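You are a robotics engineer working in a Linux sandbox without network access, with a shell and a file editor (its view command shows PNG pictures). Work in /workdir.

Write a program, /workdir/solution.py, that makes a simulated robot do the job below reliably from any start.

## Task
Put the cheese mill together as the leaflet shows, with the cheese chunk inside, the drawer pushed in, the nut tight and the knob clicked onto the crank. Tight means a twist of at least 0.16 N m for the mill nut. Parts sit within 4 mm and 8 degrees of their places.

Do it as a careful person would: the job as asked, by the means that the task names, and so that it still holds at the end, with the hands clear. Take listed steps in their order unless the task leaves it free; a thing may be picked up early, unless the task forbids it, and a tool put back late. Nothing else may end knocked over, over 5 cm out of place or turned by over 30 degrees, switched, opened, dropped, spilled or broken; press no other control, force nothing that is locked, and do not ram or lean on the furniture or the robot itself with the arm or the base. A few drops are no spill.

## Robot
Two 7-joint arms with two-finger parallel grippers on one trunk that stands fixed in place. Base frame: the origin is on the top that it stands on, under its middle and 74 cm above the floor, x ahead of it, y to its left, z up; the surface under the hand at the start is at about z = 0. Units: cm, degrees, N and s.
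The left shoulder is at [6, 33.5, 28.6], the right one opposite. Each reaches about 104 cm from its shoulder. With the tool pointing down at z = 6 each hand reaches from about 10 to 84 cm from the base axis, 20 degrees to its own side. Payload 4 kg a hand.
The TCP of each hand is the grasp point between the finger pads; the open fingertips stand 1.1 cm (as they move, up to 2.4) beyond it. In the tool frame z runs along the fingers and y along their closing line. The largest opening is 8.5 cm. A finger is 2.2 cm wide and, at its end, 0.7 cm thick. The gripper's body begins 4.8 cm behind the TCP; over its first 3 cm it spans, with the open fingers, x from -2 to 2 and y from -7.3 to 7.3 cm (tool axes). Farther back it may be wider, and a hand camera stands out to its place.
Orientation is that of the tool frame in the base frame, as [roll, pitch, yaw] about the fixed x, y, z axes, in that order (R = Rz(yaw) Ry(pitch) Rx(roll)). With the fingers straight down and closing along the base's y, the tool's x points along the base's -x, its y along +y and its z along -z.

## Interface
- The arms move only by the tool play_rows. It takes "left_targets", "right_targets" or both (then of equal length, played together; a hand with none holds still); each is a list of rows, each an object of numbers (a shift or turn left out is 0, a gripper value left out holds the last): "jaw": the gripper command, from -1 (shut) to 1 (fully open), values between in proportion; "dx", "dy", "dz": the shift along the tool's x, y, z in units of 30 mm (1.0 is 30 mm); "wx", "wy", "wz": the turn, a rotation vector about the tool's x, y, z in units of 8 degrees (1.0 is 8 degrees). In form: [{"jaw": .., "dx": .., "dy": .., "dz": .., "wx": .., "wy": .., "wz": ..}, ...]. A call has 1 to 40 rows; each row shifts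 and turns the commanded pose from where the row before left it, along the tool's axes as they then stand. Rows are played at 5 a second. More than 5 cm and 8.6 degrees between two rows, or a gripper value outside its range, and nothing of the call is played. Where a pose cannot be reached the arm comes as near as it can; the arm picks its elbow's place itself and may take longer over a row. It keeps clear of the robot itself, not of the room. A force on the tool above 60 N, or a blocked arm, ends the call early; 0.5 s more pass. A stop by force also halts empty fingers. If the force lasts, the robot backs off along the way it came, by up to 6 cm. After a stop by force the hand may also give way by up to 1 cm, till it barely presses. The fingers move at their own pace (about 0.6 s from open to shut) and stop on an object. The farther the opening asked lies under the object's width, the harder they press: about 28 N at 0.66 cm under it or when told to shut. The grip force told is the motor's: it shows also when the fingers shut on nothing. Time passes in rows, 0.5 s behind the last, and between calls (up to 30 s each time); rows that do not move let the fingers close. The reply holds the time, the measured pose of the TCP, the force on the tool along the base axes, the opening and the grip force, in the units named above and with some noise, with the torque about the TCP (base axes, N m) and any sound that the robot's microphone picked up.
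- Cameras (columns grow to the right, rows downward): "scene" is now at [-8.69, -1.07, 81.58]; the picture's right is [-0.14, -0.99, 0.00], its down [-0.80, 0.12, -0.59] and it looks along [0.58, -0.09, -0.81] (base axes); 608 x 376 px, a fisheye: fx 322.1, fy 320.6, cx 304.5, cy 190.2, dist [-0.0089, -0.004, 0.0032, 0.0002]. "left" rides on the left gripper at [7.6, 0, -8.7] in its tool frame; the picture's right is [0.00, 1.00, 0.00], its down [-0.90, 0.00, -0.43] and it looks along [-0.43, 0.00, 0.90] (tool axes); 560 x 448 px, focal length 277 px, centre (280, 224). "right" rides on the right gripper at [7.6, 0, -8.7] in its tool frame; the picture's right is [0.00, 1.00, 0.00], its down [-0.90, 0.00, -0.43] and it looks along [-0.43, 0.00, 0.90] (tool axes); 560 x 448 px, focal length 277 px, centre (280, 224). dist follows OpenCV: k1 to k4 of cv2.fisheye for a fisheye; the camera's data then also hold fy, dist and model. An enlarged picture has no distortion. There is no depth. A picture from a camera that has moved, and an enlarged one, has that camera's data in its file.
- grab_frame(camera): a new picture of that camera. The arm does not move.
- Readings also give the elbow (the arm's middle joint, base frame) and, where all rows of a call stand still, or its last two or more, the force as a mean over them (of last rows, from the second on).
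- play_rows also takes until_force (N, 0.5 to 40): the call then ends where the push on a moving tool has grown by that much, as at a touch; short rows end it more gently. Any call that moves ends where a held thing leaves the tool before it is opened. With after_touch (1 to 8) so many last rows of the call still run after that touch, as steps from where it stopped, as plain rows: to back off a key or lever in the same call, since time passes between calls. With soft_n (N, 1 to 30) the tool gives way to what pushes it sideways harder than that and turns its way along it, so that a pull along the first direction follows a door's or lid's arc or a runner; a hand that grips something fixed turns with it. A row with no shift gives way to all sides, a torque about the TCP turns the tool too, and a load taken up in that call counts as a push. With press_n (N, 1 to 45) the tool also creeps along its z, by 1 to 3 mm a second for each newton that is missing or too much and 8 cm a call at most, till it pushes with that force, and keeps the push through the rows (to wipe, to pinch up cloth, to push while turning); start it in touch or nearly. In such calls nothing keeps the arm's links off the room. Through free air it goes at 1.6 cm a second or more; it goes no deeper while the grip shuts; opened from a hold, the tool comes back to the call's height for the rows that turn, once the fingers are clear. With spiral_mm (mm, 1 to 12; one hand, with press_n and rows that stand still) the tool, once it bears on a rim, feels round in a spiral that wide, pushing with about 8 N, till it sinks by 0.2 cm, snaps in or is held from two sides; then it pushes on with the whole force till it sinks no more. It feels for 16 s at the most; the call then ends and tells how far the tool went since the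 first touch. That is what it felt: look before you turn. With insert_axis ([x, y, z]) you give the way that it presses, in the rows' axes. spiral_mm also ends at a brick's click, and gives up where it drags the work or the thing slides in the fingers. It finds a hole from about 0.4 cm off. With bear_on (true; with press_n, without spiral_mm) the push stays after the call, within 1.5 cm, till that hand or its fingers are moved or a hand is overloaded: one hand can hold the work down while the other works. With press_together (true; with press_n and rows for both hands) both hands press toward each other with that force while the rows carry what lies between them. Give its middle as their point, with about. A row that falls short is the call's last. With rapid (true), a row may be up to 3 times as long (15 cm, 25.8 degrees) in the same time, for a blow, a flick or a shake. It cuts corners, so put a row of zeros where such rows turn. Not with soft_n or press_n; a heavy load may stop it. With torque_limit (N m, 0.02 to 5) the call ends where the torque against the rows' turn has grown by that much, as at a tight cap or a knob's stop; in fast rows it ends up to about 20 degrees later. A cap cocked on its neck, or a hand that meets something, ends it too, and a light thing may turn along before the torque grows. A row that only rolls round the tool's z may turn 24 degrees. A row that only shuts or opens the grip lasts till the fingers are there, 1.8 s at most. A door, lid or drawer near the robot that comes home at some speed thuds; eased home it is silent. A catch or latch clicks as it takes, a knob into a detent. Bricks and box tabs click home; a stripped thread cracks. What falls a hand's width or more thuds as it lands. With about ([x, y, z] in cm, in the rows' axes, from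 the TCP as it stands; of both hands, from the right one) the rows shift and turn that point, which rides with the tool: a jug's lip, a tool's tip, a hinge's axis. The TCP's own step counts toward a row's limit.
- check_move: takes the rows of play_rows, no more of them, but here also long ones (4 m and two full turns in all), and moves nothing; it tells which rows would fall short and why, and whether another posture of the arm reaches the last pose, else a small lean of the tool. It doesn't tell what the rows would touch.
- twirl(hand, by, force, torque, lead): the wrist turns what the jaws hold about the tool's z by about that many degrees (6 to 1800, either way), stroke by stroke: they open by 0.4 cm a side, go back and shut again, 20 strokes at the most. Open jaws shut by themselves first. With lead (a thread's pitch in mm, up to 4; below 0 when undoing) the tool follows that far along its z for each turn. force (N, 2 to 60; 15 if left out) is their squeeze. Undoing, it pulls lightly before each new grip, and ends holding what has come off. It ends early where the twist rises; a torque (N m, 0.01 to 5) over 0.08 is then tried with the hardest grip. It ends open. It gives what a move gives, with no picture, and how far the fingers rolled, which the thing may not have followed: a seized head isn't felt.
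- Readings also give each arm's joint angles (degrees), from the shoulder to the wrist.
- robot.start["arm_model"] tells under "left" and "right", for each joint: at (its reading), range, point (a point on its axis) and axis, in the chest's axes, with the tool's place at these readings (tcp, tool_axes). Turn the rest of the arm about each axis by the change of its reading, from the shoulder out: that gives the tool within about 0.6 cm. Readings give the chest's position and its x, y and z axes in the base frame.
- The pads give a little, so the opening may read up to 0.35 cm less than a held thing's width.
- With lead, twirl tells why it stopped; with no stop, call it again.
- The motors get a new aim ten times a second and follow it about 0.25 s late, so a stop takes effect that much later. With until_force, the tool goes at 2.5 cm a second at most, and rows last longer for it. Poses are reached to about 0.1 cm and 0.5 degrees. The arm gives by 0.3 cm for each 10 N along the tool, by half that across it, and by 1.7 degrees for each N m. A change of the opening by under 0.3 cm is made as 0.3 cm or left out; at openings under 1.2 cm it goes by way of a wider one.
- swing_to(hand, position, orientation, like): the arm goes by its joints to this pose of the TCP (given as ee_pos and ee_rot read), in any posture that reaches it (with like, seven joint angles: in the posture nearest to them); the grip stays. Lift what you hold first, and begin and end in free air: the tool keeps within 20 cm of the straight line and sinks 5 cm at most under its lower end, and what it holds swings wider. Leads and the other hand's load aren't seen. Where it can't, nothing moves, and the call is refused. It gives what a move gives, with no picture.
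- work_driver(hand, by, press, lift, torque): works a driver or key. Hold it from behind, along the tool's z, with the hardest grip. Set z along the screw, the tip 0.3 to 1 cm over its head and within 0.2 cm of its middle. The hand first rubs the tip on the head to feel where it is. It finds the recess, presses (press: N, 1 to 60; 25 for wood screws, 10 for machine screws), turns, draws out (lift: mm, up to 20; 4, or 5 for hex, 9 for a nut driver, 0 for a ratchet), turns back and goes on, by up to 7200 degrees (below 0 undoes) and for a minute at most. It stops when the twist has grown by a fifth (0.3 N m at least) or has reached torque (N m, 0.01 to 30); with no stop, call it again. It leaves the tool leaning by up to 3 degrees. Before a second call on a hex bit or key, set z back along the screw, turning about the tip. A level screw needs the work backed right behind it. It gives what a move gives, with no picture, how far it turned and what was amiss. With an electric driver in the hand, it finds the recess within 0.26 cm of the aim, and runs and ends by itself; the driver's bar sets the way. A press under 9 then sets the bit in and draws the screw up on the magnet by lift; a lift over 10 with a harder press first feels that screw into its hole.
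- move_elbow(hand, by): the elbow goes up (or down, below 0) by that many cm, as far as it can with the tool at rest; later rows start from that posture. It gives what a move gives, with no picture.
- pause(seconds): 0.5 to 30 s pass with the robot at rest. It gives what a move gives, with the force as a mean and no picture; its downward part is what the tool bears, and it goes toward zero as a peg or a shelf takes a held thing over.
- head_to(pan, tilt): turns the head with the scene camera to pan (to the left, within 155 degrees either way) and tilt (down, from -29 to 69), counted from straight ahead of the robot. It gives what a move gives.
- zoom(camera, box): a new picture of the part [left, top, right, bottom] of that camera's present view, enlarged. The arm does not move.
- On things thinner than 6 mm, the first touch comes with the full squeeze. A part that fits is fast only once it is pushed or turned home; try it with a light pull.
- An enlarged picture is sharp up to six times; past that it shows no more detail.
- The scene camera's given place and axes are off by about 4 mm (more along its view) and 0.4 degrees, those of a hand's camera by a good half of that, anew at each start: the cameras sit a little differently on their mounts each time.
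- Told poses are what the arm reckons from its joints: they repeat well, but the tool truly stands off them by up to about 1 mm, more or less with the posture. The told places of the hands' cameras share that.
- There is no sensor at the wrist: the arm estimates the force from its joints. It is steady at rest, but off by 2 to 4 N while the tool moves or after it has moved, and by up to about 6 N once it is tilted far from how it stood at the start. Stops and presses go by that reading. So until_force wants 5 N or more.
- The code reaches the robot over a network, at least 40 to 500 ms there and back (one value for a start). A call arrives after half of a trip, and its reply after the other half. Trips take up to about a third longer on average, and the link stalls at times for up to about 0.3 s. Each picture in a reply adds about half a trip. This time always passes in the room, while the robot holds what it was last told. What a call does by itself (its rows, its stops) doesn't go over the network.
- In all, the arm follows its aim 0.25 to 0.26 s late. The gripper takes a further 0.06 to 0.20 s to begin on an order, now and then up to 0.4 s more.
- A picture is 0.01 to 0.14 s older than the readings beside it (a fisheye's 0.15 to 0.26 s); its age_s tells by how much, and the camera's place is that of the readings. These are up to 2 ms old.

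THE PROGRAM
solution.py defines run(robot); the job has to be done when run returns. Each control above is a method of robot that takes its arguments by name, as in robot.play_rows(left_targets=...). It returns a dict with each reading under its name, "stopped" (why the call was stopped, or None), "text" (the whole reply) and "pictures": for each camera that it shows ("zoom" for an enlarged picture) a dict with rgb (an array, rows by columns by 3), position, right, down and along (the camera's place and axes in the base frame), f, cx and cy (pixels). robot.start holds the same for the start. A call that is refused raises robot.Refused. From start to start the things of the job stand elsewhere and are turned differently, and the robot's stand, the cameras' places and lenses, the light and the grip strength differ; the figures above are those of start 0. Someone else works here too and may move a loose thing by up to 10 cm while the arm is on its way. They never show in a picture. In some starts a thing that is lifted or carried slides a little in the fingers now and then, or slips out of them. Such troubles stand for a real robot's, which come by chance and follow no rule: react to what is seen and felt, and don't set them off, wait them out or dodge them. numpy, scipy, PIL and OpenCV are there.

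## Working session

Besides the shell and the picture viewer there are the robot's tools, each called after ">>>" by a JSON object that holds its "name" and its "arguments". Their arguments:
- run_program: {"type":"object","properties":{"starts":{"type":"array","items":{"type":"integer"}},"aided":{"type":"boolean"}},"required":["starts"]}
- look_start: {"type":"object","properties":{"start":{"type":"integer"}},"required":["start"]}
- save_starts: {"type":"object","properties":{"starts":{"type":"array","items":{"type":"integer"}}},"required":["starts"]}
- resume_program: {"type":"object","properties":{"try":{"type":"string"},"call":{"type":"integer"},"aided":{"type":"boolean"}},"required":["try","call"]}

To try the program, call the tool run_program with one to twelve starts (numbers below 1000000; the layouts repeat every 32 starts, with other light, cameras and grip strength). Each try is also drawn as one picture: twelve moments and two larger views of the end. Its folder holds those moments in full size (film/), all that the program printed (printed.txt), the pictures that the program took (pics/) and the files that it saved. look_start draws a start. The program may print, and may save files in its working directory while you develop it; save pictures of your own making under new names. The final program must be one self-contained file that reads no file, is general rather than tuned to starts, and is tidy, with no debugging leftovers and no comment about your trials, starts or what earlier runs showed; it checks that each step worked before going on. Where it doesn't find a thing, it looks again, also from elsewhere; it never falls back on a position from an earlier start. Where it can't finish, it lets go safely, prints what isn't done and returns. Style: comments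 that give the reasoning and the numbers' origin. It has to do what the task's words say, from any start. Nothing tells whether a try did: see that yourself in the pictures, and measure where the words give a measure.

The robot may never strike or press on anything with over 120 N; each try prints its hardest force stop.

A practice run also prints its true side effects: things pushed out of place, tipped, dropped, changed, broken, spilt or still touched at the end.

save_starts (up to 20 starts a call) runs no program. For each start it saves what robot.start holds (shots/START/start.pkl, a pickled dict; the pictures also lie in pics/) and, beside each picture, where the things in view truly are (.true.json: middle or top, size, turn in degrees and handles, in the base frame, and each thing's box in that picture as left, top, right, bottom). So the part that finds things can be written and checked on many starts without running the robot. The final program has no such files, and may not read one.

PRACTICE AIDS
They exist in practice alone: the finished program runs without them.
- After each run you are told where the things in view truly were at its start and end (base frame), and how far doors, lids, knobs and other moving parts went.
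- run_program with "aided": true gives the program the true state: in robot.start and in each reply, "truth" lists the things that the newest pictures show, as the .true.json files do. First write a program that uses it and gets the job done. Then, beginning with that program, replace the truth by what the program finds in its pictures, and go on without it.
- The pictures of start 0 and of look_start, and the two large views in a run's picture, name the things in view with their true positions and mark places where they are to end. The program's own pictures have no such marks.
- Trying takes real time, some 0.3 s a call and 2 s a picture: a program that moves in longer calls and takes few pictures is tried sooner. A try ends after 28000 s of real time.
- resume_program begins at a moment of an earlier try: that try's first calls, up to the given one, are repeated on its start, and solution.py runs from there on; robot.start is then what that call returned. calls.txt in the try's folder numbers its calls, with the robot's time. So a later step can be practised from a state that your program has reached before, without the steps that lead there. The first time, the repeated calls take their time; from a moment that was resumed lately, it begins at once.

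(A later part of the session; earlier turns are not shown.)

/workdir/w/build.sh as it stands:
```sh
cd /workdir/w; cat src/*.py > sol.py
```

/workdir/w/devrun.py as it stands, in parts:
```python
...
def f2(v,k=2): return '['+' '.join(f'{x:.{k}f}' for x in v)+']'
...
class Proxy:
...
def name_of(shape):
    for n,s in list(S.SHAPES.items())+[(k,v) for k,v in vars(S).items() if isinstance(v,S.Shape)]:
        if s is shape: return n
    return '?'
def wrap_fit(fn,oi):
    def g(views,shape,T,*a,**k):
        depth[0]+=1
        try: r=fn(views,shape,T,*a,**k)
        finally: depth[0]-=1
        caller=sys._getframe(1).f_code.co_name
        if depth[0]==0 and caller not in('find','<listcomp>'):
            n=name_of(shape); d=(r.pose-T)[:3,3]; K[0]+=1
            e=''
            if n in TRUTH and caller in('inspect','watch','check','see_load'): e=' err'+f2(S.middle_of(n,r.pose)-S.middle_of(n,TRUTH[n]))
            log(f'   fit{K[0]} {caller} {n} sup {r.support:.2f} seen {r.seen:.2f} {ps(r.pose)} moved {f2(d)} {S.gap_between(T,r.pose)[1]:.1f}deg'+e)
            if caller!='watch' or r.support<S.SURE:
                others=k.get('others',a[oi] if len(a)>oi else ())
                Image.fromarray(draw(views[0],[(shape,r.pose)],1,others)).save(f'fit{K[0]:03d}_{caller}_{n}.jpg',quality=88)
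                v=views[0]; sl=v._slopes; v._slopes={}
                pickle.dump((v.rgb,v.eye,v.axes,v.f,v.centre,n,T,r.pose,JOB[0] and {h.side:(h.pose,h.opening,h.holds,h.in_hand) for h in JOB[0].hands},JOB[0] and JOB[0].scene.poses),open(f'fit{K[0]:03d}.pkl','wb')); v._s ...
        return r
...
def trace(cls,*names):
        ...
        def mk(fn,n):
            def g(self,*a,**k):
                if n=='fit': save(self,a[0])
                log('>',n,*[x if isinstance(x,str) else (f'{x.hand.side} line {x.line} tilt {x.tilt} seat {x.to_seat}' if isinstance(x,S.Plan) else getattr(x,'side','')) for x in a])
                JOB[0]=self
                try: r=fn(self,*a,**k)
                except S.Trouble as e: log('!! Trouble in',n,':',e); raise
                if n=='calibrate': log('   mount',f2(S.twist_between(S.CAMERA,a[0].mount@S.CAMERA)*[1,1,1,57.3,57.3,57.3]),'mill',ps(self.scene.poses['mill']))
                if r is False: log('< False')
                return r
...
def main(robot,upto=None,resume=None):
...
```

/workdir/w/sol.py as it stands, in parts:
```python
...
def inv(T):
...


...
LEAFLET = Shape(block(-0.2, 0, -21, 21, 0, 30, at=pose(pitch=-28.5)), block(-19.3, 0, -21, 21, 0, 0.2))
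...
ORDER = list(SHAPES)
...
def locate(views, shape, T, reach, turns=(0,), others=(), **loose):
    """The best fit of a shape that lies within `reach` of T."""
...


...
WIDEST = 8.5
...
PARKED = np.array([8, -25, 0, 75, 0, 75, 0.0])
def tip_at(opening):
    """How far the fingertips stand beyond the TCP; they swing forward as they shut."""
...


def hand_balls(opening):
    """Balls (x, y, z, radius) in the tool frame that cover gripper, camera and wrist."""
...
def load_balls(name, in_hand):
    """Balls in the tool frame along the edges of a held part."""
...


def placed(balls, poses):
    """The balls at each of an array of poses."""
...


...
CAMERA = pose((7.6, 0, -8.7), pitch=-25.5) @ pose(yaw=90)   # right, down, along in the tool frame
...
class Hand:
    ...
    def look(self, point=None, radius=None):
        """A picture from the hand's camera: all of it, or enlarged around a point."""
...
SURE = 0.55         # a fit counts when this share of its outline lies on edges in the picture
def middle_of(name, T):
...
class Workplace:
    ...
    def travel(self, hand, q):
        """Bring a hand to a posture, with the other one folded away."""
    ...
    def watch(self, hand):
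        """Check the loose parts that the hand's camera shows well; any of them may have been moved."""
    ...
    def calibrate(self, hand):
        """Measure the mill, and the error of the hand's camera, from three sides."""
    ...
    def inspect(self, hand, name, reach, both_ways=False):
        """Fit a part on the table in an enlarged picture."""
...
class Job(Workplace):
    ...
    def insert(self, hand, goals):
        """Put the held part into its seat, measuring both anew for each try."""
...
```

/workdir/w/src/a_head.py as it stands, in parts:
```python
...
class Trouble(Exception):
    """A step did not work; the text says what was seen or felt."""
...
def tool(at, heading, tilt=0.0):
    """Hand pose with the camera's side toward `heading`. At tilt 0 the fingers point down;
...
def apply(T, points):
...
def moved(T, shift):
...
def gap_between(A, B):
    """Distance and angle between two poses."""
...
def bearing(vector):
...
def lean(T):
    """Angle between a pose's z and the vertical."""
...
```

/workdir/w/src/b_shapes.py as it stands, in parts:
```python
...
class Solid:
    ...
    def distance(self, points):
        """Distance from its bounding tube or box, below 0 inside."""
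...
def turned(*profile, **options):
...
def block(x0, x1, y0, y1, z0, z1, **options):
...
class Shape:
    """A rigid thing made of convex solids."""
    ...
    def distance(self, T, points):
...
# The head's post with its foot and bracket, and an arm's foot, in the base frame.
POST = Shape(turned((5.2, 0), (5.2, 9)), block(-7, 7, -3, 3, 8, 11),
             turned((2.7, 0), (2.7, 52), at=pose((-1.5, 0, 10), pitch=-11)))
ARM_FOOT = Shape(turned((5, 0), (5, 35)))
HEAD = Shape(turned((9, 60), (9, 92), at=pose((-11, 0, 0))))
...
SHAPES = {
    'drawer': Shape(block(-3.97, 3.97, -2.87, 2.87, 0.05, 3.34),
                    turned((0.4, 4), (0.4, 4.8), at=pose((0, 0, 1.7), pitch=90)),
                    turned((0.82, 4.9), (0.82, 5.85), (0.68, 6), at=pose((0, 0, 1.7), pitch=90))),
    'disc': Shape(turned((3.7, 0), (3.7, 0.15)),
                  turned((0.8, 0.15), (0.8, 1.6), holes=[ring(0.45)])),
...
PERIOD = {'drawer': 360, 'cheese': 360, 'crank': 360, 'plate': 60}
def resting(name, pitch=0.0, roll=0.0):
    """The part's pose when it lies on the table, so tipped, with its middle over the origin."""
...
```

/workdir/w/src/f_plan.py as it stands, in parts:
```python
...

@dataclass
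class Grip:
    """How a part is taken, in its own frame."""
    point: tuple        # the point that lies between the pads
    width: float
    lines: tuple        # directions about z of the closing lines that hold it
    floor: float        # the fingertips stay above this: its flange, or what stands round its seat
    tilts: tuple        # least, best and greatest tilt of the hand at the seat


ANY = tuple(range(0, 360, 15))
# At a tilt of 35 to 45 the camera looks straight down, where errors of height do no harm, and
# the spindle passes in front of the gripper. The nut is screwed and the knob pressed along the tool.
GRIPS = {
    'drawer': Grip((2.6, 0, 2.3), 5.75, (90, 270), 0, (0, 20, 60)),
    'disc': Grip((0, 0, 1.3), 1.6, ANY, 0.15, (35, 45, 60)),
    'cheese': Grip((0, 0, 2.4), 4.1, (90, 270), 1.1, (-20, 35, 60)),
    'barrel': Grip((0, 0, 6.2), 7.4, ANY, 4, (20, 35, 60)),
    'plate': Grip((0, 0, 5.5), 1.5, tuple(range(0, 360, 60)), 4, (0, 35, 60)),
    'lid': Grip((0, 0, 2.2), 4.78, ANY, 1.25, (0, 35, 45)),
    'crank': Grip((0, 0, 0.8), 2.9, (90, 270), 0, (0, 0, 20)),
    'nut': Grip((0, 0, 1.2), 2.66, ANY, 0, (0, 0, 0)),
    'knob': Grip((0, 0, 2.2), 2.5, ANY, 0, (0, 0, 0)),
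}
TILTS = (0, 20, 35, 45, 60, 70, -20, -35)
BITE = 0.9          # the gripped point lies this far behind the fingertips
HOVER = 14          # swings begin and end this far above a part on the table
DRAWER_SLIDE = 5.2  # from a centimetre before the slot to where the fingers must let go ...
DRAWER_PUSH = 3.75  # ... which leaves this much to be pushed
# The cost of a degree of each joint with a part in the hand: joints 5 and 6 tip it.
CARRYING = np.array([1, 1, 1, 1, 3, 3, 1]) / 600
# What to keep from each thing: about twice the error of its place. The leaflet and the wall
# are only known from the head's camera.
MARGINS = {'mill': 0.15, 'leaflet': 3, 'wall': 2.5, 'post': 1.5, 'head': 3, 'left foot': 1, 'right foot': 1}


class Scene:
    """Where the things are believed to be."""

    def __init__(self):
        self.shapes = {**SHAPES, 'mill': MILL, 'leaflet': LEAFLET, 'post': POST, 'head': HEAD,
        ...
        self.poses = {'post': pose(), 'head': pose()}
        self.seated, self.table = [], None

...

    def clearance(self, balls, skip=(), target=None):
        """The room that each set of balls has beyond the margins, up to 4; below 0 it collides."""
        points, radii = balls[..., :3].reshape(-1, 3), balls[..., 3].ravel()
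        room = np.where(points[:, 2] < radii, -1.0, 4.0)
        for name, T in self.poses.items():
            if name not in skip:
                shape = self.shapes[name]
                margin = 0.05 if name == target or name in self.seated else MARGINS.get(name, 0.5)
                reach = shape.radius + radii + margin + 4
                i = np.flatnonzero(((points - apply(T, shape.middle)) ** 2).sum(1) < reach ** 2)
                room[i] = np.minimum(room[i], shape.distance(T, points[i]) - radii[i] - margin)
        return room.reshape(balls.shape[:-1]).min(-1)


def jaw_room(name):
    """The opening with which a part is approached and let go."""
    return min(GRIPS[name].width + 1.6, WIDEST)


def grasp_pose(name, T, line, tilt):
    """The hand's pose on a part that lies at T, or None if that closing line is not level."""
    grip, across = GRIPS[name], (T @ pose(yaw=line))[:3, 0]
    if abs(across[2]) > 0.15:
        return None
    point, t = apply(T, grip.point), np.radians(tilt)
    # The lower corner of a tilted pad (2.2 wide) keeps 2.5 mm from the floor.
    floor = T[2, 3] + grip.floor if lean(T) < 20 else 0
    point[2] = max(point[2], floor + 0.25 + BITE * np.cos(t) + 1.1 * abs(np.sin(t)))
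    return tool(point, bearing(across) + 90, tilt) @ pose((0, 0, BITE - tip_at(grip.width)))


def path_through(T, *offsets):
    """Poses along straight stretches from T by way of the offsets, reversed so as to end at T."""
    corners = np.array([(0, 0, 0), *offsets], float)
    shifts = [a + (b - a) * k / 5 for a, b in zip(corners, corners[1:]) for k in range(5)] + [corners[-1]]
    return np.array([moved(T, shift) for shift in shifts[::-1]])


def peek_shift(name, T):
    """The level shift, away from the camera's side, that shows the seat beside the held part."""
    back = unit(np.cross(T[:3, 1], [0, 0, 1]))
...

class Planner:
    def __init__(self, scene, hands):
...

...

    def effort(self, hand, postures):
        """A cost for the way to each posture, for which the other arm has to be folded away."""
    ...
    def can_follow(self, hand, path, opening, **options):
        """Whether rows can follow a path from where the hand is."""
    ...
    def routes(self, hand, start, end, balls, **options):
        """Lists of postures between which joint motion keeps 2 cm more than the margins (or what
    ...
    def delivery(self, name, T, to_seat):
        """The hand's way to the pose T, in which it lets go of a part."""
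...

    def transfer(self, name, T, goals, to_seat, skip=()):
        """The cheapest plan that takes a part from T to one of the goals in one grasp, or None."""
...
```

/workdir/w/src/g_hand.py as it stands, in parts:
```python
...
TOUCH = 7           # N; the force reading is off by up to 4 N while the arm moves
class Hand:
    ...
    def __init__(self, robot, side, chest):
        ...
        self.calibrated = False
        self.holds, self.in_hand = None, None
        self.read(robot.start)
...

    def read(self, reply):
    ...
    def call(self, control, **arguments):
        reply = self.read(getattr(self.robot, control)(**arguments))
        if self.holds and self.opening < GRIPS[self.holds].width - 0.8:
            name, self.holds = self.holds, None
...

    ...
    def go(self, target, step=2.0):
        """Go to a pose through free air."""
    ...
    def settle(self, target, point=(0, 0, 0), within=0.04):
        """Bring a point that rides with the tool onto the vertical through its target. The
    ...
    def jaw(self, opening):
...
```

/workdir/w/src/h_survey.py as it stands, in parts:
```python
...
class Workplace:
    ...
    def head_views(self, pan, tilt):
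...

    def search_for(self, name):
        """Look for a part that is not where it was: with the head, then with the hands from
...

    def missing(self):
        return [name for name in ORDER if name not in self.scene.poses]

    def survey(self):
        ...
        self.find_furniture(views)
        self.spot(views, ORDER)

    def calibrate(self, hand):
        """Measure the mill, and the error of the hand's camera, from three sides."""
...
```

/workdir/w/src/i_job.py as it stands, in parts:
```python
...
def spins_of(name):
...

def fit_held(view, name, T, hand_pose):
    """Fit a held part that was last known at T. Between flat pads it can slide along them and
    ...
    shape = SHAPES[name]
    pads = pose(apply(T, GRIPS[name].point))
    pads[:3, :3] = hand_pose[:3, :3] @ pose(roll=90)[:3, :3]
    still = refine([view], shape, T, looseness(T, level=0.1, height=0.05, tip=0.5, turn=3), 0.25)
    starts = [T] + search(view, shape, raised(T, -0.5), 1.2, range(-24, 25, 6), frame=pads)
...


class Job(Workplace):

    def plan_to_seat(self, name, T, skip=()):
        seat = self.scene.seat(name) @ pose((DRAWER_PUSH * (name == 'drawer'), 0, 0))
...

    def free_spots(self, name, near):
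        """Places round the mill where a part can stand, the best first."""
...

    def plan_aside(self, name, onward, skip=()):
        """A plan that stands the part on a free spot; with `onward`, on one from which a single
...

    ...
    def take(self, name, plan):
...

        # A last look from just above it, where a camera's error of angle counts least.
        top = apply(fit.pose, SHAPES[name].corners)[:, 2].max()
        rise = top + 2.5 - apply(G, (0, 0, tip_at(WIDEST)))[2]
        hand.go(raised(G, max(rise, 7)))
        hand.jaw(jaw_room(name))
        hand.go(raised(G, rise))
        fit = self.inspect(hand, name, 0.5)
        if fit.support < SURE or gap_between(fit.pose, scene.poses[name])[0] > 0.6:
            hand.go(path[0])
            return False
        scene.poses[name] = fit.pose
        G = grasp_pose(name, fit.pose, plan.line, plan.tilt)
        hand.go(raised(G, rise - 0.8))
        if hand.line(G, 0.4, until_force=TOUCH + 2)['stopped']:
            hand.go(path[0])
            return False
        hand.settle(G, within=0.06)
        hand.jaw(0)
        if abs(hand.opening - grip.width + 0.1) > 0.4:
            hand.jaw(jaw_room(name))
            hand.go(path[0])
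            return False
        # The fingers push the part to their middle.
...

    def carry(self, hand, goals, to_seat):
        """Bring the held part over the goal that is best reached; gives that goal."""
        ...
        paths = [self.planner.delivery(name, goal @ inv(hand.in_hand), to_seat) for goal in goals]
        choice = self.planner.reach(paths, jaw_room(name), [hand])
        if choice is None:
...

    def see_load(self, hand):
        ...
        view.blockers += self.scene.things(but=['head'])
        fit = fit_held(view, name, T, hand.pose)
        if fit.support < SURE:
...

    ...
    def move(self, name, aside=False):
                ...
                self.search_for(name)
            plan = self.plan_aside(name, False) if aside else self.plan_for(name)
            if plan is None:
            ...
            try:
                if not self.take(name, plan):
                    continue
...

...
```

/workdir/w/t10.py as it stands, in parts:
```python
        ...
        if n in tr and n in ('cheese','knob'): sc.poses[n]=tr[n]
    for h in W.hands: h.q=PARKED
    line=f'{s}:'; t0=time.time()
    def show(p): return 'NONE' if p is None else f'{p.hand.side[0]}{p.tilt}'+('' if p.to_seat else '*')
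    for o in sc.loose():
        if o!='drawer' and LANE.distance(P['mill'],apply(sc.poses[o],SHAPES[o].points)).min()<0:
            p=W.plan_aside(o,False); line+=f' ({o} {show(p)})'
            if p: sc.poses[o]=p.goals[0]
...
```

```bash
cd /workdir/w; cat > ed.py <<'E'
def sub(f,a,b,n=1):
    f='/workdir/w/'+f; s=open(f).read(); assert s.count(a)==n or (n==0 and a in s),(f,a,s.count(a)); open(f,'w').write(s.replace(a,b))
def between(f,a,b,new):
    """replace from the start of a up to (not including) b"""
    f='/workdir/w/'+f; s=open(f).read(); i=s.index(a); j=s.index(b,i) if b else len(s); open(f,'w').write(s[:i]+new+s[j:])
E
python3 - <<'E'
from ed import *
between('src/b_shapes.py','POST = Shape','ARM_FOOT',"""POST = Shape(turned((4.9, 0), (4.9, 8.5)), block(-7, 6.9, -2.7, 2.7, 8.5, 10.5),
             turned((1.8, 0), (1.8, 52), at=pose((-0.4, 0, 10), pitch=-14.3)))
""")
f='src/f_plan.py'
between(f,'@dataclass\nclass Grip','HOVER = 14','''@dataclass
class Grip:
    """A way to take a part, in the part's own frame."""
    point: tuple        # the point that lies between the pads
    width: float
    lines: list         # directions of the closing lines that hold it
    floor: float        # the fingertips stay above this: its flange, or what stands round its seat
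    tilts: tuple = ()   # least, best and greatest tilt of the hand at the seat

    @property
    def opening(self):
        """The opening with which the part is approached and let go: three times its place's error."""
        return min(self.width + 1.3, WIDEST)

    @property
    def on_wall(self):
        return self.width < 0.6


def across(*angles):
    return [pose(yaw=angle + turn)[:3, 0] for angle in angles for turn in (0, 180)]


ANY = across(*range(0, 180, 15))
# A part's first grip takes it to its seat; the others only get it out of a tight spot. At a
# tilt of 35 to 45 the camera looks straight down, where errors of height do no harm, and the
# spindle passes in front of the gripper. The nut is screwed and the knob pressed along the tool.
GRIPS = {
    'drawer': [Grip((2.6, 0, 2.3), 5.75, across(90), 0, (0, 20, 60)),
               Grip((-3.77, 0, 2.7), 0.4, across(0), 0.6),
               Grip((0.3, 2.67, 2.7), 0.4, across(90), 0.6), Grip((0.3, -2.67, 2.7), 0.4, across(90), 0.6)],
    'disc': [Grip((0, 0, 1.3), 1.6, ANY, 0.15, (35, 45, 60))],
    'cheese': [Grip((0, 0, 2.4), 4.1, across(90), 1.1, (-20, 35, 60)), Grip((0, 0, 2.4), 1.84, across(0), 0)],
    'barrel': [Grip((0, 0, 6.2), 7.4, ANY, 4, (20, 35, 60))],
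    'plate': [Grip((0, 0, 5.5), 1.5, across(0, 60, 120), 4, (0, 35, 60))],
    'lid': [Grip((0, 0, 2.2), 4.78, ANY, 1.25, (0, 35, 45))],
    'crank': [Grip((0, 0, 0.8), 2.9, across(90, 75, 105), 0, (0, 0, 20)),
              Grip((3, 0, 0.3), 1.36, across(90), -0.1), Grip((5.4, 0, 0.3), 1.36, across(90), -0.1)],
    'nut': [Grip((0, 0, 1.2), 2.66, ANY, 0, (0, 0, 0))],
    'knob': [Grip((0, 0, 2.2), 2.5, ANY, 0, (0, 0, 0)), Grip((0, 0, 1.55), 3.1, [(0, 0, 1), (0, 0, -1)], 0)],
}
TILTS = (0, 10, 20, 35, 45, 60, -10, -20, -35)
BITE = 0.9          # the gripped point lies this far behind the fingertips
''')
between(f,'# What to keep from each thing','class Scene','''# What to keep from each thing: about twice the error of its place. The leaflet and the wall
# are at first only known from the head's camera.
MARGINS = {'mill': 0.15, 'leaflet': 3, 'wall': 2.5, 'post': 0.7, 'head': 3, 'left foot': 0.7, 'right foot': 0.7}


''')
sub(f,"        self.seated, self.table = [], None","        self.margins = dict(MARGINS)\n        self.seated, self.table = [], None")
between(f,'    def clearance(self','def path_through','''    def clearance(self, balls, skip=(), target=None):
        """The room that each set of balls has beyond the margins, up to 4; below 0 it collides.
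        The `target`, a shape with its pose, is what the fingers close round: it has no margin."""
        points, radii = balls[..., :3].reshape(-1, 3), balls[..., 3].ravel()
        # The fingertips may come down to the table; all that is thicker keeps 7 mm from it.
        room = np.where(points[:, 2] < radii + 0.7 * (radii > 1), -1.0, 4.0)
        things = [(self.shapes[name], T, 0.05 if name in self.seated else self.margins.get(name, 0.5))
                  for name, T in self.poses.items() if name not in skip]
        for shape, T, margin in things + ([(*target, 0.05)] if target else []):
            reach = shape.radius + radii + margin + 4
            i = np.flatnonzero(((points - apply(T, shape.middle)) ** 2).sum(1) < reach ** 2)
            room[i] = np.minimum(room[i], shape.distance(T, points[i]) - radii[i] - margin)
        return room.reshape(balls.shape[:-1]).min(-1)


@dataclass
class Grasp:
    name: str
    grip: Grip
    line: np.ndarray
    tilt: float
    slant: float        # how far the way out goes back along the hand as it rises

    def pose(self, T):
        """The hand's pose on the part when that lies at T."""
        point, t = apply(T, self.grip.point), np.radians(self.tilt)
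        # The lower corner of a tilted pad (2.2 wide) keeps 2.5 mm from the floor.
        floor = T[2, 3] + self.grip.floor if lean(T) < 20 else 0
        point[2] = max(point[2], floor + 0.25 + BITE * np.cos(t) + 1.1 * abs(np.sin(t)))
        G = tool(point, bearing(T[:3, :3] @ self.line) + 90, self.tilt)
        return G @ pose((0, 0, BITE - tip_at(self.grip.width)))

    def path(self, T):
        """The way down to it. At its corner the fingertips are 2.5 cm above the part."""
        G = self.pose(T)
        rise = apply(T, SHAPES[self.name].corners)[:, 2].max() + 2.5 - apply(G, (0, 0, tip_at(WIDEST)))[2]
        return path_through(G, (0, 0, rise), (*(-self.slant * G[:2, 2]), HOVER))

    def checks(self, T, skip=()):
        """The options for the clearance of that way. A grip on a wall puts a finger inside the part."""
        return dict(skip=[self.name, *skip], target=None if self.grip.on_wall else (SHAPES[self.name], T))


''')
between(f,'@dataclass\nclass Plan','class Planner','''@dataclass
class Plan:
    hand: object
    grasp: Grasp
    posture: np.ndarray     # above the part
    goals: list             # the poses in which the part may be let go
    to_seat: bool


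''')
between(f,'    def transfer(self, name',None,'''    def picks(self, name, grip, T, skip=()):
        """The grasps of one grip on a part that lies at T, and the hands' stations for them; or None."""
        grasps = [Grasp(name, grip, line, tilt, slant)
                  for line in grip.lines if abs(T[2, :3] @ line) < 0.15
                  for tilt in TILTS if abs(tilt) <= 20 or not grip.on_wall
                  for slant in ((0, 10) if abs(tilt) >= 20 else (0,))]
        if not grasps:
            return None
        paths = np.array([grasp.path(T) for grasp in grasps])
        # The lifted part has to get out along the same way.
        load = placed(load_balls(name, np.eye(4)), paths[:, :6] @ inv(paths[:, -1:]) @ T)
        free = np.flatnonzero(self.scene.clearance(load, skip=[name, *skip]).min(1) > -0.4)
        grasps = [grasps[i] for i in free]
        stations = grasps and self.stations(paths[free], grip.opening, self.hands, **grasps[0].checks(T, skip))
        return (grasps, stations) if grasps and any(len(s[0]) for s in stations.values()) else None

    def transfer(self, T, picks, goals, to_seat, skip=()):
        """The cheapest plan that takes a part from T to one of the goals by one of the picks, or None."""
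        grasps, starts = picks
        name, grip = grasps[0].name, grasps[0].grip
        least, best, most = grip.tilts if to_seat else (-60, 0, 75)
        ends, pairs = {}, []
        for i in np.unique(np.concatenate([index for index, _, _ in starts.values()])):
            held = inv(T) @ grasps[i].pose(T)
            for E in (goal @ held for goal in goals):
                tilt = np.degrees(np.arctan2(E[2, 0], -E[2, 2]))
                if least - 3 < tilt < most + 3 and abs(E[2, 1]) < 0.15:
                    k = ends.setdefault(tuple(np.round(E[:3].ravel(), 2)), (len(ends), E))[0]
                    pairs.append((i, k, abs(tilt - best) / 40 + 0.3 * (grasps[i].tilt < 0) + grasps[i].slant / 50))
        if not pairs:
            return None
        table = np.full((len(grasps), len(ends)), np.inf)
        for i, k, cost in pairs:
            table[i, k] = cost
        paths = np.array([self.delivery(name, E, to_seat) for _, E in ends.values()])
        hands, choices = [hand for hand in self.hands if len(starts[hand][0])], []
        for hand, (k, end_cost, end) in self.stations(paths, grip.opening, hands, skip=[name, *skip]).items():
            i, cost, start = starts[hand]
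            total = (table[np.ix_(i, k)] + (cost + self.effort(hand, start))[:, None] + end_cost
                     + np.abs(start[:, None] - end) @ CARRYING)
            for a, b in zip(*np.unravel_index(np.argsort(total, None)[:4], total.shape)):
                if total[a, b] < np.inf:
                    choices.append((total[a, b], hand, grasps[i[a]], start[a], end[b]))
        for _, hand, grasp, start, end in sorted(choices, key=lambda c: c[0]):
            balls = np.vstack([hand_balls(grip.width), load_balls(name, inv(grasp.pose(T)) @ T)])
            if (any(self.routes(hand, hand.q, start, hand_balls(grip.opening), skip=skip))
                    and any(self.routes(hand, start, end, balls, skip=[name, *skip]))):
                return Plan(hand, grasp, start, goals, to_seat)
        return None


''')
f='src/g_hand.py'
sub(f,"self.holds, self.in_hand = None, None","self.holds, self.grip, self.in_hand = None, None, None")
sub(f,"self.opening < GRIPS[self.holds].width - 0.8","self.opening < self.grip.width - 0.8")
f='src/i_job.py'
sub(f,"def fit_held(view, name, T, hand_pose):","def fit_held(view, name, T, pads):")
sub(f,"""    pads = pose(apply(T, GRIPS[name].point))
    pads[:3, :3] = hand_pose[:3, :3] @ pose(roll=90)[:3, :3]
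""","")
sub(f,"fit_held(view, name, T, hand.pose)","fit_held(view, name, T, hand.pose @ pose((0, 0, tip_at(hand.opening) - BITE), roll=90))")
between(f,"    def plan_to_seat","    def free_spots","")
between(f,"    def plan_aside","        # A last look from",'''    def plan(self, name, T, stops, skip=(), spots=None):
        """The first leg of a way from T to the seat that has so many stops on the table, or None.
        With `stops` None, any free spot will do."""
        planner = self.planner
        if stops == 0:
            seat = self.scene.seat(name) @ pose((DRAWER_PUSH * (name == 'drawer'), 0, 0))
            picks = lean(T) < 20 and planner.picks(name, GRIPS[name][0], T, skip)
            return picks and planner.transfer(T, picks, [seat @ pose(yaw=s) for s in spins_of(name)], True, skip)
        # At its last stop a part stands as it goes into the mill; before that it may stay as it lies.
        rest = resting(name) if stops == 1 else moved(T, -middle_of(name, T) * [1, 1, 0])
        is_round = lean(rest) < 20 and PERIOD.get(name) != 360
        for grip in GRIPS[name]:
            picks = planner.picks(name, grip, T, skip)
            for spot in (spots or self.free_spots(name, T[:3, 3])[:10]) if picks else ():
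                goals = [pose(spot, yaw) @ rest for yaw in range(0, 360, 15 if is_round else 45)]
                plan = planner.transfer(T, picks, goals, False, skip)
                if plan and stops and is_round:
                    plan = self.plan(name, goals[0], stops - 1, skip, [spot]) and plan
                elif plan and stops:
                    goals = [goal for goal in goals if self.plan(name, goal, stops - 1, skip, [spot])]
                    plan = planner.transfer(T, picks, goals, False, skip)
                if plan:
                    return plan
        return None

    def plan_for(self, name, skip=()):
        T = self.scene.poses[name]
        plans = (self.plan(name, T, stops, skip) for stops in range(2 if lean(T) < 20 else 3))
        return next(filter(None, plans), None)

    def take(self, plan):
        """Look at the part, grip it and lift it. False if it lies otherwise than planned."""
        scene, hand, grasp = self.scene, plan.hand, plan.grasp
        name, grip = grasp.name, grasp.grip
        planned = scene.poses[name]
        if not hand.calibrated:
            self.calibrate(hand)
        hand.jaw(grip.opening)
        self.travel(hand, plan.posture)
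        self.watch(hand)
        fit = self.inspect(hand, name, 1, both_ways=True)
        if fit.support < SURE:
            del scene.poses[name]
            return False
        scene.poses[name] = fit.pose
        length, angle = gap_between(planned, fit.pose)
        path = grasp.path(fit.pose)
        if length > 3 or angle > 20 or not self.planner.can_follow(hand, path, grip.opening, **grasp.checks(fit.pose)):
            return False

''')
between(f,"        # A last look from","    def carry",'''        # A last look from just above it, where a camera's error of angle counts least.
        hand.go(path[0])
        hand.go(path[5])
        fit = self.inspect(hand, name, 0.5)
        if fit.support > SURE and gap_between(fit.pose, scene.poses[name])[0] < 0.6:
            scene.poses[name], path = fit.pose, grasp.path(fit.pose)
            hand.go(path[6])
            if not hand.line(path[-1], 0.4, until_force=TOUCH + 2)['stopped']:
                hand.settle(path[-1], within=0.06)
                hand.jaw(0)
                if abs(hand.opening - grip.width + 0.1) < 0.4:
                    # The fingers push the part to their middle.
                    in_hand = inv(hand.pose) @ scene.poses.pop(name)
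                    hand.in_hand = moved(in_hand, [0, -apply(in_hand, grip.point)[1], 0])
                    hand.holds, hand.grip = name, grip
                else:
                    hand.jaw(grip.opening)
            hand.go(path[5], 1)
        hand.go(path[0])
        return hand.holds is not None

''')
sub(f,"self.planner.reach(paths, jaw_room(name), [hand])","self.planner.reach(paths, hand.grip.opening, [hand])")
sub(f,"hand.jaw(jaw_room(name))","hand.jaw(hand.grip.opening)")
sub(f,"self.plan_aside(name, False) if aside","self.plan(name, self.scene.poses[name], None) if aside")
sub(f,"self.take(name, plan)","self.take(plan)")
sub('devrun.py',"f'{x.hand.side} line {x.line} tilt {x.tilt} seat {x.to_seat}'","f'{x.grasp.name} {x.hand.side} w{x.grasp.grip.width} tilt {x.grasp.tilt} slant {x.grasp.slant} seat {x.to_seat}'")
sub('t10.py',"f'{p.hand.side[0]}{p.tilt}'+","f'{p.hand.side[0]}{p.grasp.tilt}'+'s'*(p.grasp.slant>0)+['','b','c','d'][[g is p.grasp.grip for g in GRIPS[p.grasp.name]].index(True)]+")
sub('t10.py',"W.plan_aside(o,False)","W.plan(o,sc.poses[o],None)")
sub('t10.py',"    for h in W.hands: h.q=PARKED\n","    for h in W.hands: h.q=PARKED\n    sc.margins['leaflet']=1\n    if 'leaflet' in tr: sc.poses['leaflet']=tr['leaflet']\n")
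sub('t12.py',"    for h in W.hands: h.q=PARKED\n","    for h in W.hands: h.q=PARKED\n    sc.margins['leaflet']=1\n    if 'leaflet' in tr: sc.poses['leaflet']=tr['leaflet']\n")
between('t12.py',"    line=''",None,'''    for g in GRIPS[n]:
      line=''
      for li,l in enumerate(g.lines):
        if abs(T[2,:3]@l)>.15: continue
        for t in TILTS:
            if g.on_wall and abs(t)>20: continue
            gr=Grasp(n,g,l,t,10*(abs(t)>=20)); path=gr.path(T); B=placed(hand_balls(g.opening),path)
            room=sc.clearance(B,**gr.checks(T)).min()
            if room<=0:
                who=[o for o in sc.poses if o!=n and sc.clearance(B,skip=[k for k in sc.poses if k!=o]).min()<=0]
                line+=f' {li}/{t}:'+('tab' if len(who)>8 else ''.join(w[:2] for w in who[:2]))+f'{room:.1f}'
            else:
                st=W.planner.stations(path[None],g.opening,W.hands,**gr.checks(T))
                line+=f' {li}/{t}:'+(''.join(h.side[0].upper() for h in W.hands if len(st[h][0])) or 'arm')
      print('   ',g.width,line[:400])
''')
E
cat > all10.sh <<'E'
cd /workdir/w; export OMP_NUM_THREADS=1; (python3 t10.py 0 1 2 3 4 5 6 7 8 9 > /tmp/a.txt 2>&1 &  python3 t10.py 10 11 12 13 14 15 16 17 18 19 > /tmp/b.txt 2>&1; wait); cat /tmp/a.txt /tmp/b.txt
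E
sh build.sh; sh all10.sh
```

```text
0: (disc r0*) dra:r10* dis:r45 che:r10 bar:r35 pla:l20 lid:l35 cra:l0 nut:r0 kno:l0* 16.6
1: dra:r0 dis:r45 che:r10 bar:r35 pla:l10 lid:r35 cra:l0 nut:l0 kno:l60* 7.4
2: dra:l20 dis:l45 che:l10 bar:l35 pla:r35 lid:r35 cra:l0 nut:r0 kno:r60* 7.2
3: (crank l0*) dra:l0 dis:r45 che:l-20 bar:l45 pla:l20 lid:l20 cra:l10 nut:l0 kno:l10* 12.6
4: (knob l10*) dra:l0 dis:r45 che:r10 bar:l45 pla:l20 lid:l35 cra:l10 nut:l0 kno:l0* 49.9
5: (knob l20*) dra:l20 dis:r45 che:l10 bar:l45 pla:l35 lid:l35 cra:l10 nut:l0 kno:r-35* 26.4
6: (lid l0*) dra:r20 dis:r45 che:r10 bar:l45 pla:l20 lid:l35 cra:l0 nut:r0 kno:r60* 8.7
7: dra:r0 dis:r45 che:r10 bar:r35 pla:l10 lid:l35 cra:l0 nut:l0 kno:l0* 13.8
8: (disc l10*) dra:l20 dis:l45 che:r20 bar:l35 pla:l10 lid:r20 cra:r10 nut:l0 kno:r45* 7.1
9: (disc l0*) dra:l20 dis:l45 che:l35 bar:l45 pla:l20 lid:r20 cra:r0 nut:r0 kno:l-35* 6.9
10: dra:l0 dis:r60 che:r20* bar:l35 pla:r35 lid:l35 cra:l0 nut:l-10* kno:l60* 11.8
11: (nut l0*) dra:r35* dis:l45 che:r10 bar:l45 pla:r35 lid:r20 cra:r0 nut:l0 kno:l60* 8.2
12: dra:l45* dis:r45 che:l20 bar:r35 pla:l20 lid:l20 cra:l0 nut:l0 kno:l45* 9.0
13: dra:r0b* dis:r45 che:r10 bar:l45 pla:l20 lid:l20 cra:l0 nut:r0 kno:r60* 8.9
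14: (cheese r0*) (lid l0*) dra:r0 dis:l45 che:r45 bar:r35 pla:l35 lid:l10 cra:l0 nut:l0 kno:r60* 8.6
15: (knob l20b*) dra:r0b* dis:r45 che:r20 bar:l45 pla:l20 lid:l20 cra:l0 nut:l0 kno:l0* 15.4
16: (lid l0*) dra:l0 dis:r45 che:r20 bar:l35 pla:r35 lid:r35 cra:r0 nut:r0 kno:r45* 8.1
17: dra:r0b* dis:r45 che:r45 bar:l45 pla:l10 lid:l35 cra:r60s* nut:l10* kno:r-20s* 20.3
18: (plate l0*) dra:l20 dis:l45s che:l10* bar:l35 pla:l20 lid:r20 cra:l0 nut:l0 kno:r60* 8.4
19: dra:r20 dis:r45 che:r45s bar:l35 pla:r20 lid:l35 cra:l0 nut:r0 kno:l60* 7.0
```

```bash
cd /workdir/w; python3 - <<'E'
from ed import *
f='src/h_survey.py'
between(f,"    def search_for","    def missing",'''    def face(self, point, distance, tilts, headings=range(0, 360, 30)):
        """Bring the camera of whichever hand gets there best to face a point; gives that hand or None."""
        poses = [tool((0, 0, 0), heading, tilt) for tilt in tilts for heading in headings]
        paths = [moved(T, point - apply(T @ CAMERA, (0, 0, distance)))[None] for T in poses]
        choice = self.planner.reach(paths, WIDEST, self.hands, np.arange(len(paths)) // len(headings) / 2)
        if choice is None:
            return None
        hand, _, posture = choice
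        hand.jaw(WIDEST)
        self.travel(hand, posture)
        return hand

    def search_for(self, name):
        """Look for a part that is not where it was: with the head, then with the hands from
        above those stretches of the table that the arms' feet or tall things hide."""
        scene = self.scene
        scene.poses.pop(name, None)
        self.spot(self.head_views(0, 58), self.missing())
        half = scene.table.half
        grid = itertools.product(*(np.linspace(18 - h, h - 18, int(np.ceil(h / 17))) for h in half))
        spots = apply(scene.table.pose, [(x, y, 0) for x, y in grid])
        for spot in sorted(spots, key=lambda p: np.linalg.norm(p - scene.poses['mill'][:3, 3])):
            hand = name not in scene.poses and self.face(spot, 40, (25, 45, 65))
            if hand:
                self.watch(hand)
        if name not in scene.poses:
            raise Trouble(f'the {name} is nowhere to be seen')

    def measure_leaflet(self):
        """Parts may lie close under the leaflet, so a hand's camera measures it more finely."""
        scene, T = self.scene, self.scene.poses['leaflet']
        hand = self.face(apply(T, (-4, 0, 8)), 42, (60, 45, 75), bearing(-T[:, 0]) + np.arange(-45, 46, 15))
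        if hand:
            fit = locate([hand.look()], LEAFLET, T, 3, (0, -3, 3), scene.things(but=('leaflet', 'head')), level=3)
            if fit.support > SURE:
                scene.poses['leaflet'], scene.margins['leaflet'] = fit.pose, 1

''')
sub(f,"        self.spot(views, ORDER)\n","        self.spot(views, ORDER)\n        self.measure_leaflet()\n")
sub('devrun.py',"caller in('inspect','watch','check','see_load')","caller in('inspect','watch','check','see_load','measure_leaflet')")
sub('devrun.py',"e=' err'+f2(S.middle_of(n,r.pose)-S.middle_of(n,TRUTH[n]))","e=' err'+f2(S.apply(r.pose,shape.middle)-S.apply(TRUTH[n],shape.middle))")
sub('devrun.py',"    return '?'","    return '?'\n_n=name_of\ndef name_of(s): return _n(s).lower()")
E
sh build.sh; cd ..; cat > solution.py <<'E'
import sys; sys.path.insert(0,'/workdir/w')
import devrun
def run(robot): devrun.main(robot)
E
```

```text
(no output)
```

>>> {"name": "run_program", "arguments": {"starts": [1,2,9,19], "aided": true}}

```text
start 1: the program ran to its end; ended at 141 s after 67 calls; force stops 0; side effects: mill drawer is still touched; picture: runs/018_start1/film.png
truly, at the start (base frame, cm): mill drawer middle [14.1, -0.1, 1.7], turned 116.0 degrees; grating disc middle [28.3, 21.4, 0.8], turned 7.0 degrees; cheese chunk middle [9.6, 16.5, 1.7], turned 40.0 degrees; mill barrel middle [41.6, 17.5, 3.5], turned 94.0 degrees; press plate middle [43.2, 2.7, 3.3], turned -141.0 degrees; mill lid middle [42.1, -14.2, 1.3], turned -55.0 degrees; mill crank middle [27.7, -29.1, 0.9], turned 4.0 degrees; crank knob middle [31.4, -19.4, 1.3], turned 56.0 degrees; mill nut middle [24.3, -18.8, 0.7], turned -58.0 degrees; leaflet middle [61.0, 3.9, 13.3], turned -91.0 degrees
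truly, at the end (base frame, cm): mill drawer middle [22.5, 4.9, 4.5], turned -90.0 degrees; grating disc middle [28.3, 21.4, 0.8], turned 7.0 degrees; cheese chunk middle [9.6, 16.5, 1.7], turned 40.0 degrees; mill barrel middle [41.6, 17.5, 3.5], turned 94.0 degrees; press plate middle [43.2, 2.7, 3.3], turned -141.0 degrees; mill lid middle [42.1, -14.2, 1.3], turned -55.0 degrees; mill crank middle [27.7, -29.1, 0.9], turned 4.0 degrees; crank knob middle [31.4, -19.4, 1.3], turned 56.0 degrees; mill nut middle [24.3, -18.8, 0.7], turned -58.0 degrees; leaflet middle [61.0, 3.9, 13.3], turned -91.0 degrees
EXC Trouble('the drawer is not seen between the fingers')

start 2: the program ran to its end; ended at 120 s after 69 calls; force stops 0; side effects: mill drawer is still touched; picture: runs/018_start2/film.png
truly, at the start (base frame, cm): mill drawer middle [24.3, 38.6, 1.7], turned 79.0 degrees; grating disc middle [39.9, 22.6, 0.8], turned 171.0 degrees; cheese chunk middle [43.3, 34.7, 1.7], turned 122.0 degrees; mill barrel middle [25.1, -12.1, 3.5], turned -16.0 degrees; press plate middle [41.3, 11.5, 3.3], turned 74.0 degrees; mill lid middle [54.2, -24.7, 1.3], turned -34.0 degrees; mill crank middle [14.9, -23.8, 0.9], turned 148.0 degrees; crank knob middle [34.6, -23.7, 1.3], turned -32.0 degrees; mill nut middle [17.9, 13.0, 0.7], turned -91.0 degrees; leaflet middle [58.8, 8.4, 13.3], turned -91.0 degrees
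truly, at the end (base frame, cm): mill drawer middle [21.6, 0.3, 2.9], turned -89.0 degrees; grating disc middle [39.9, 22.6, 0.8], turned 171.0 degrees; cheese chunk middle [43.3, 34.7, 1.7], turned 122.0 degrees; mill barrel middle [25.1, -12.1, 3.5], turned -16.0 degrees; press plate middle [41.3, 11.5, 3.3], turned 74.0 degrees; mill lid middle [54.2, -24.7, 1.3], turned -34.0 degrees; mill crank middle [14.9, -23.8, 0.9], turned 148.0 degrees; crank knob middle [34.6, -23.7, 1.3], turned -32.0 degrees; mill nut middle [17.9, 13.0, 0.7], turned -91.0 degrees; leaflet middle [58.8, 8.4, 13.3], turned -91.0 degrees
EXC Trouble('the drawer stopped 3.5 cm short of its seat')

start 9: the program ran to its end; ended at 487 s after 271 calls; force stops 0; side effects: none; picture: runs/018_start9/film.png
truly, at the start (base frame, cm): mill drawer middle [49.0, 16.2, 1.7], turned 90.0 degrees; grating disc middle [64.5, 16.8, 0.8], turned -27.0 degrees; cheese chunk middle [81.6, 2.1, 1.7], turned 116.0 degrees; mill barrel middle [90.8, 0.5, 3.5], turned 103.0 degrees; press plate middle [42.9, -15.6, 3.3], turned -11.0 degrees; mill lid middle [68.3, -13.9, 1.3], turned -13.0 degrees; mill crank middle [28.1, 11.5, 0.9], turned -3.0 degrees; crank knob middle [41.6, 24.9, 1.3], turned -2.0 degrees; mill nut middle [38.2, 2.0, 0.7], turned -41.0 degrees; leaflet middle [60.0, -30.9, 13.3], turned 180.0 degrees
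truly, at the end (base frame, cm): mill drawer middle [60.0, 0.6, 2.7], turned 180.0 degrees; grating disc middle [60.0, -3.1, 6.6], turned -38.0 degrees; mill barrel middle [59.9, -3.0, 9.5], turned 39.0 degrees; press plate middle [60.0, -3.0, 12.7], turned 60.0 degrees; mill lid middle [59.9, -3.1, 13.7], turned -23.0 degrees; mill crank middle [27.9, 11.8, 0.9], turned -2.0 degrees; crank knob middle [41.6, 24.9, 1.3], turned -2.0 degrees; mill nut middle [38.2, 2.0, 0.7], turned -41.0 degrees
EXC Trouble('the right arm did not end its swing: stopped (right hand): the arm was blocked; the commanded pose is now the measured one')

start 19: the program ran to its end; ended at 167 s after 84 calls; force stops 0; side effects: none; picture: runs/018_start19/film.png
truly, at the start (base frame, cm): mill drawer middle [64.6, 6.1, 1.7], turned 21.0 degrees; grating disc middle [76.3, -10.9, 0.8], turned 95.0 degrees; cheese chunk middle [91.8, 4.5, 1.7], turned -163.0 degrees; mill barrel middle [34.4, -8.6, 3.5], turned 41.0 degrees; press plate middle [27.9, 23.0, 3.3], turned -40.0 degrees; mill lid middle [18.8, 0.8, 1.3], turned 60.0 degrees; mill crank middle [38.1, 7.6, 0.9], turned 113.0 degrees; crank knob middle [39.4, 16.0, 1.3], turned 88.0 degrees; mill nut middle [51.3, -15.5, 0.7], turned -117.0 degrees; leaflet middle [44.0, -31.1, 13.3], turned 179.0 degrees
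truly, at the end (base frame, cm): mill drawer middle [64.6, 6.1, 1.7], turned 21.0 degrees; grating disc middle [76.3, -10.9, 0.8], turned 95.0 degrees; cheese chunk middle [91.8, 4.5, 1.7], turned -163.0 degrees; mill barrel middle [34.4, -8.6, 3.5], turned 41.0 degrees; press plate middle [27.9, 23.0, 3.3], turned -40.0 degrees; mill lid middle [18.8, 0.8, 1.3], turned 60.0 degrees; mill crank middle [38.1, 7.6, 0.9], turned 113.0 degrees; crank knob middle [39.4, 16.0, 1.3], turned 88.0 degrees; mill nut middle [51.3, -15.5, 0.7], turned -117.0 degrees; leaflet middle [44.0, -31.1, 13.3], turned 179.0 degrees
EXC Trouble('the drawer could not be taken')
```

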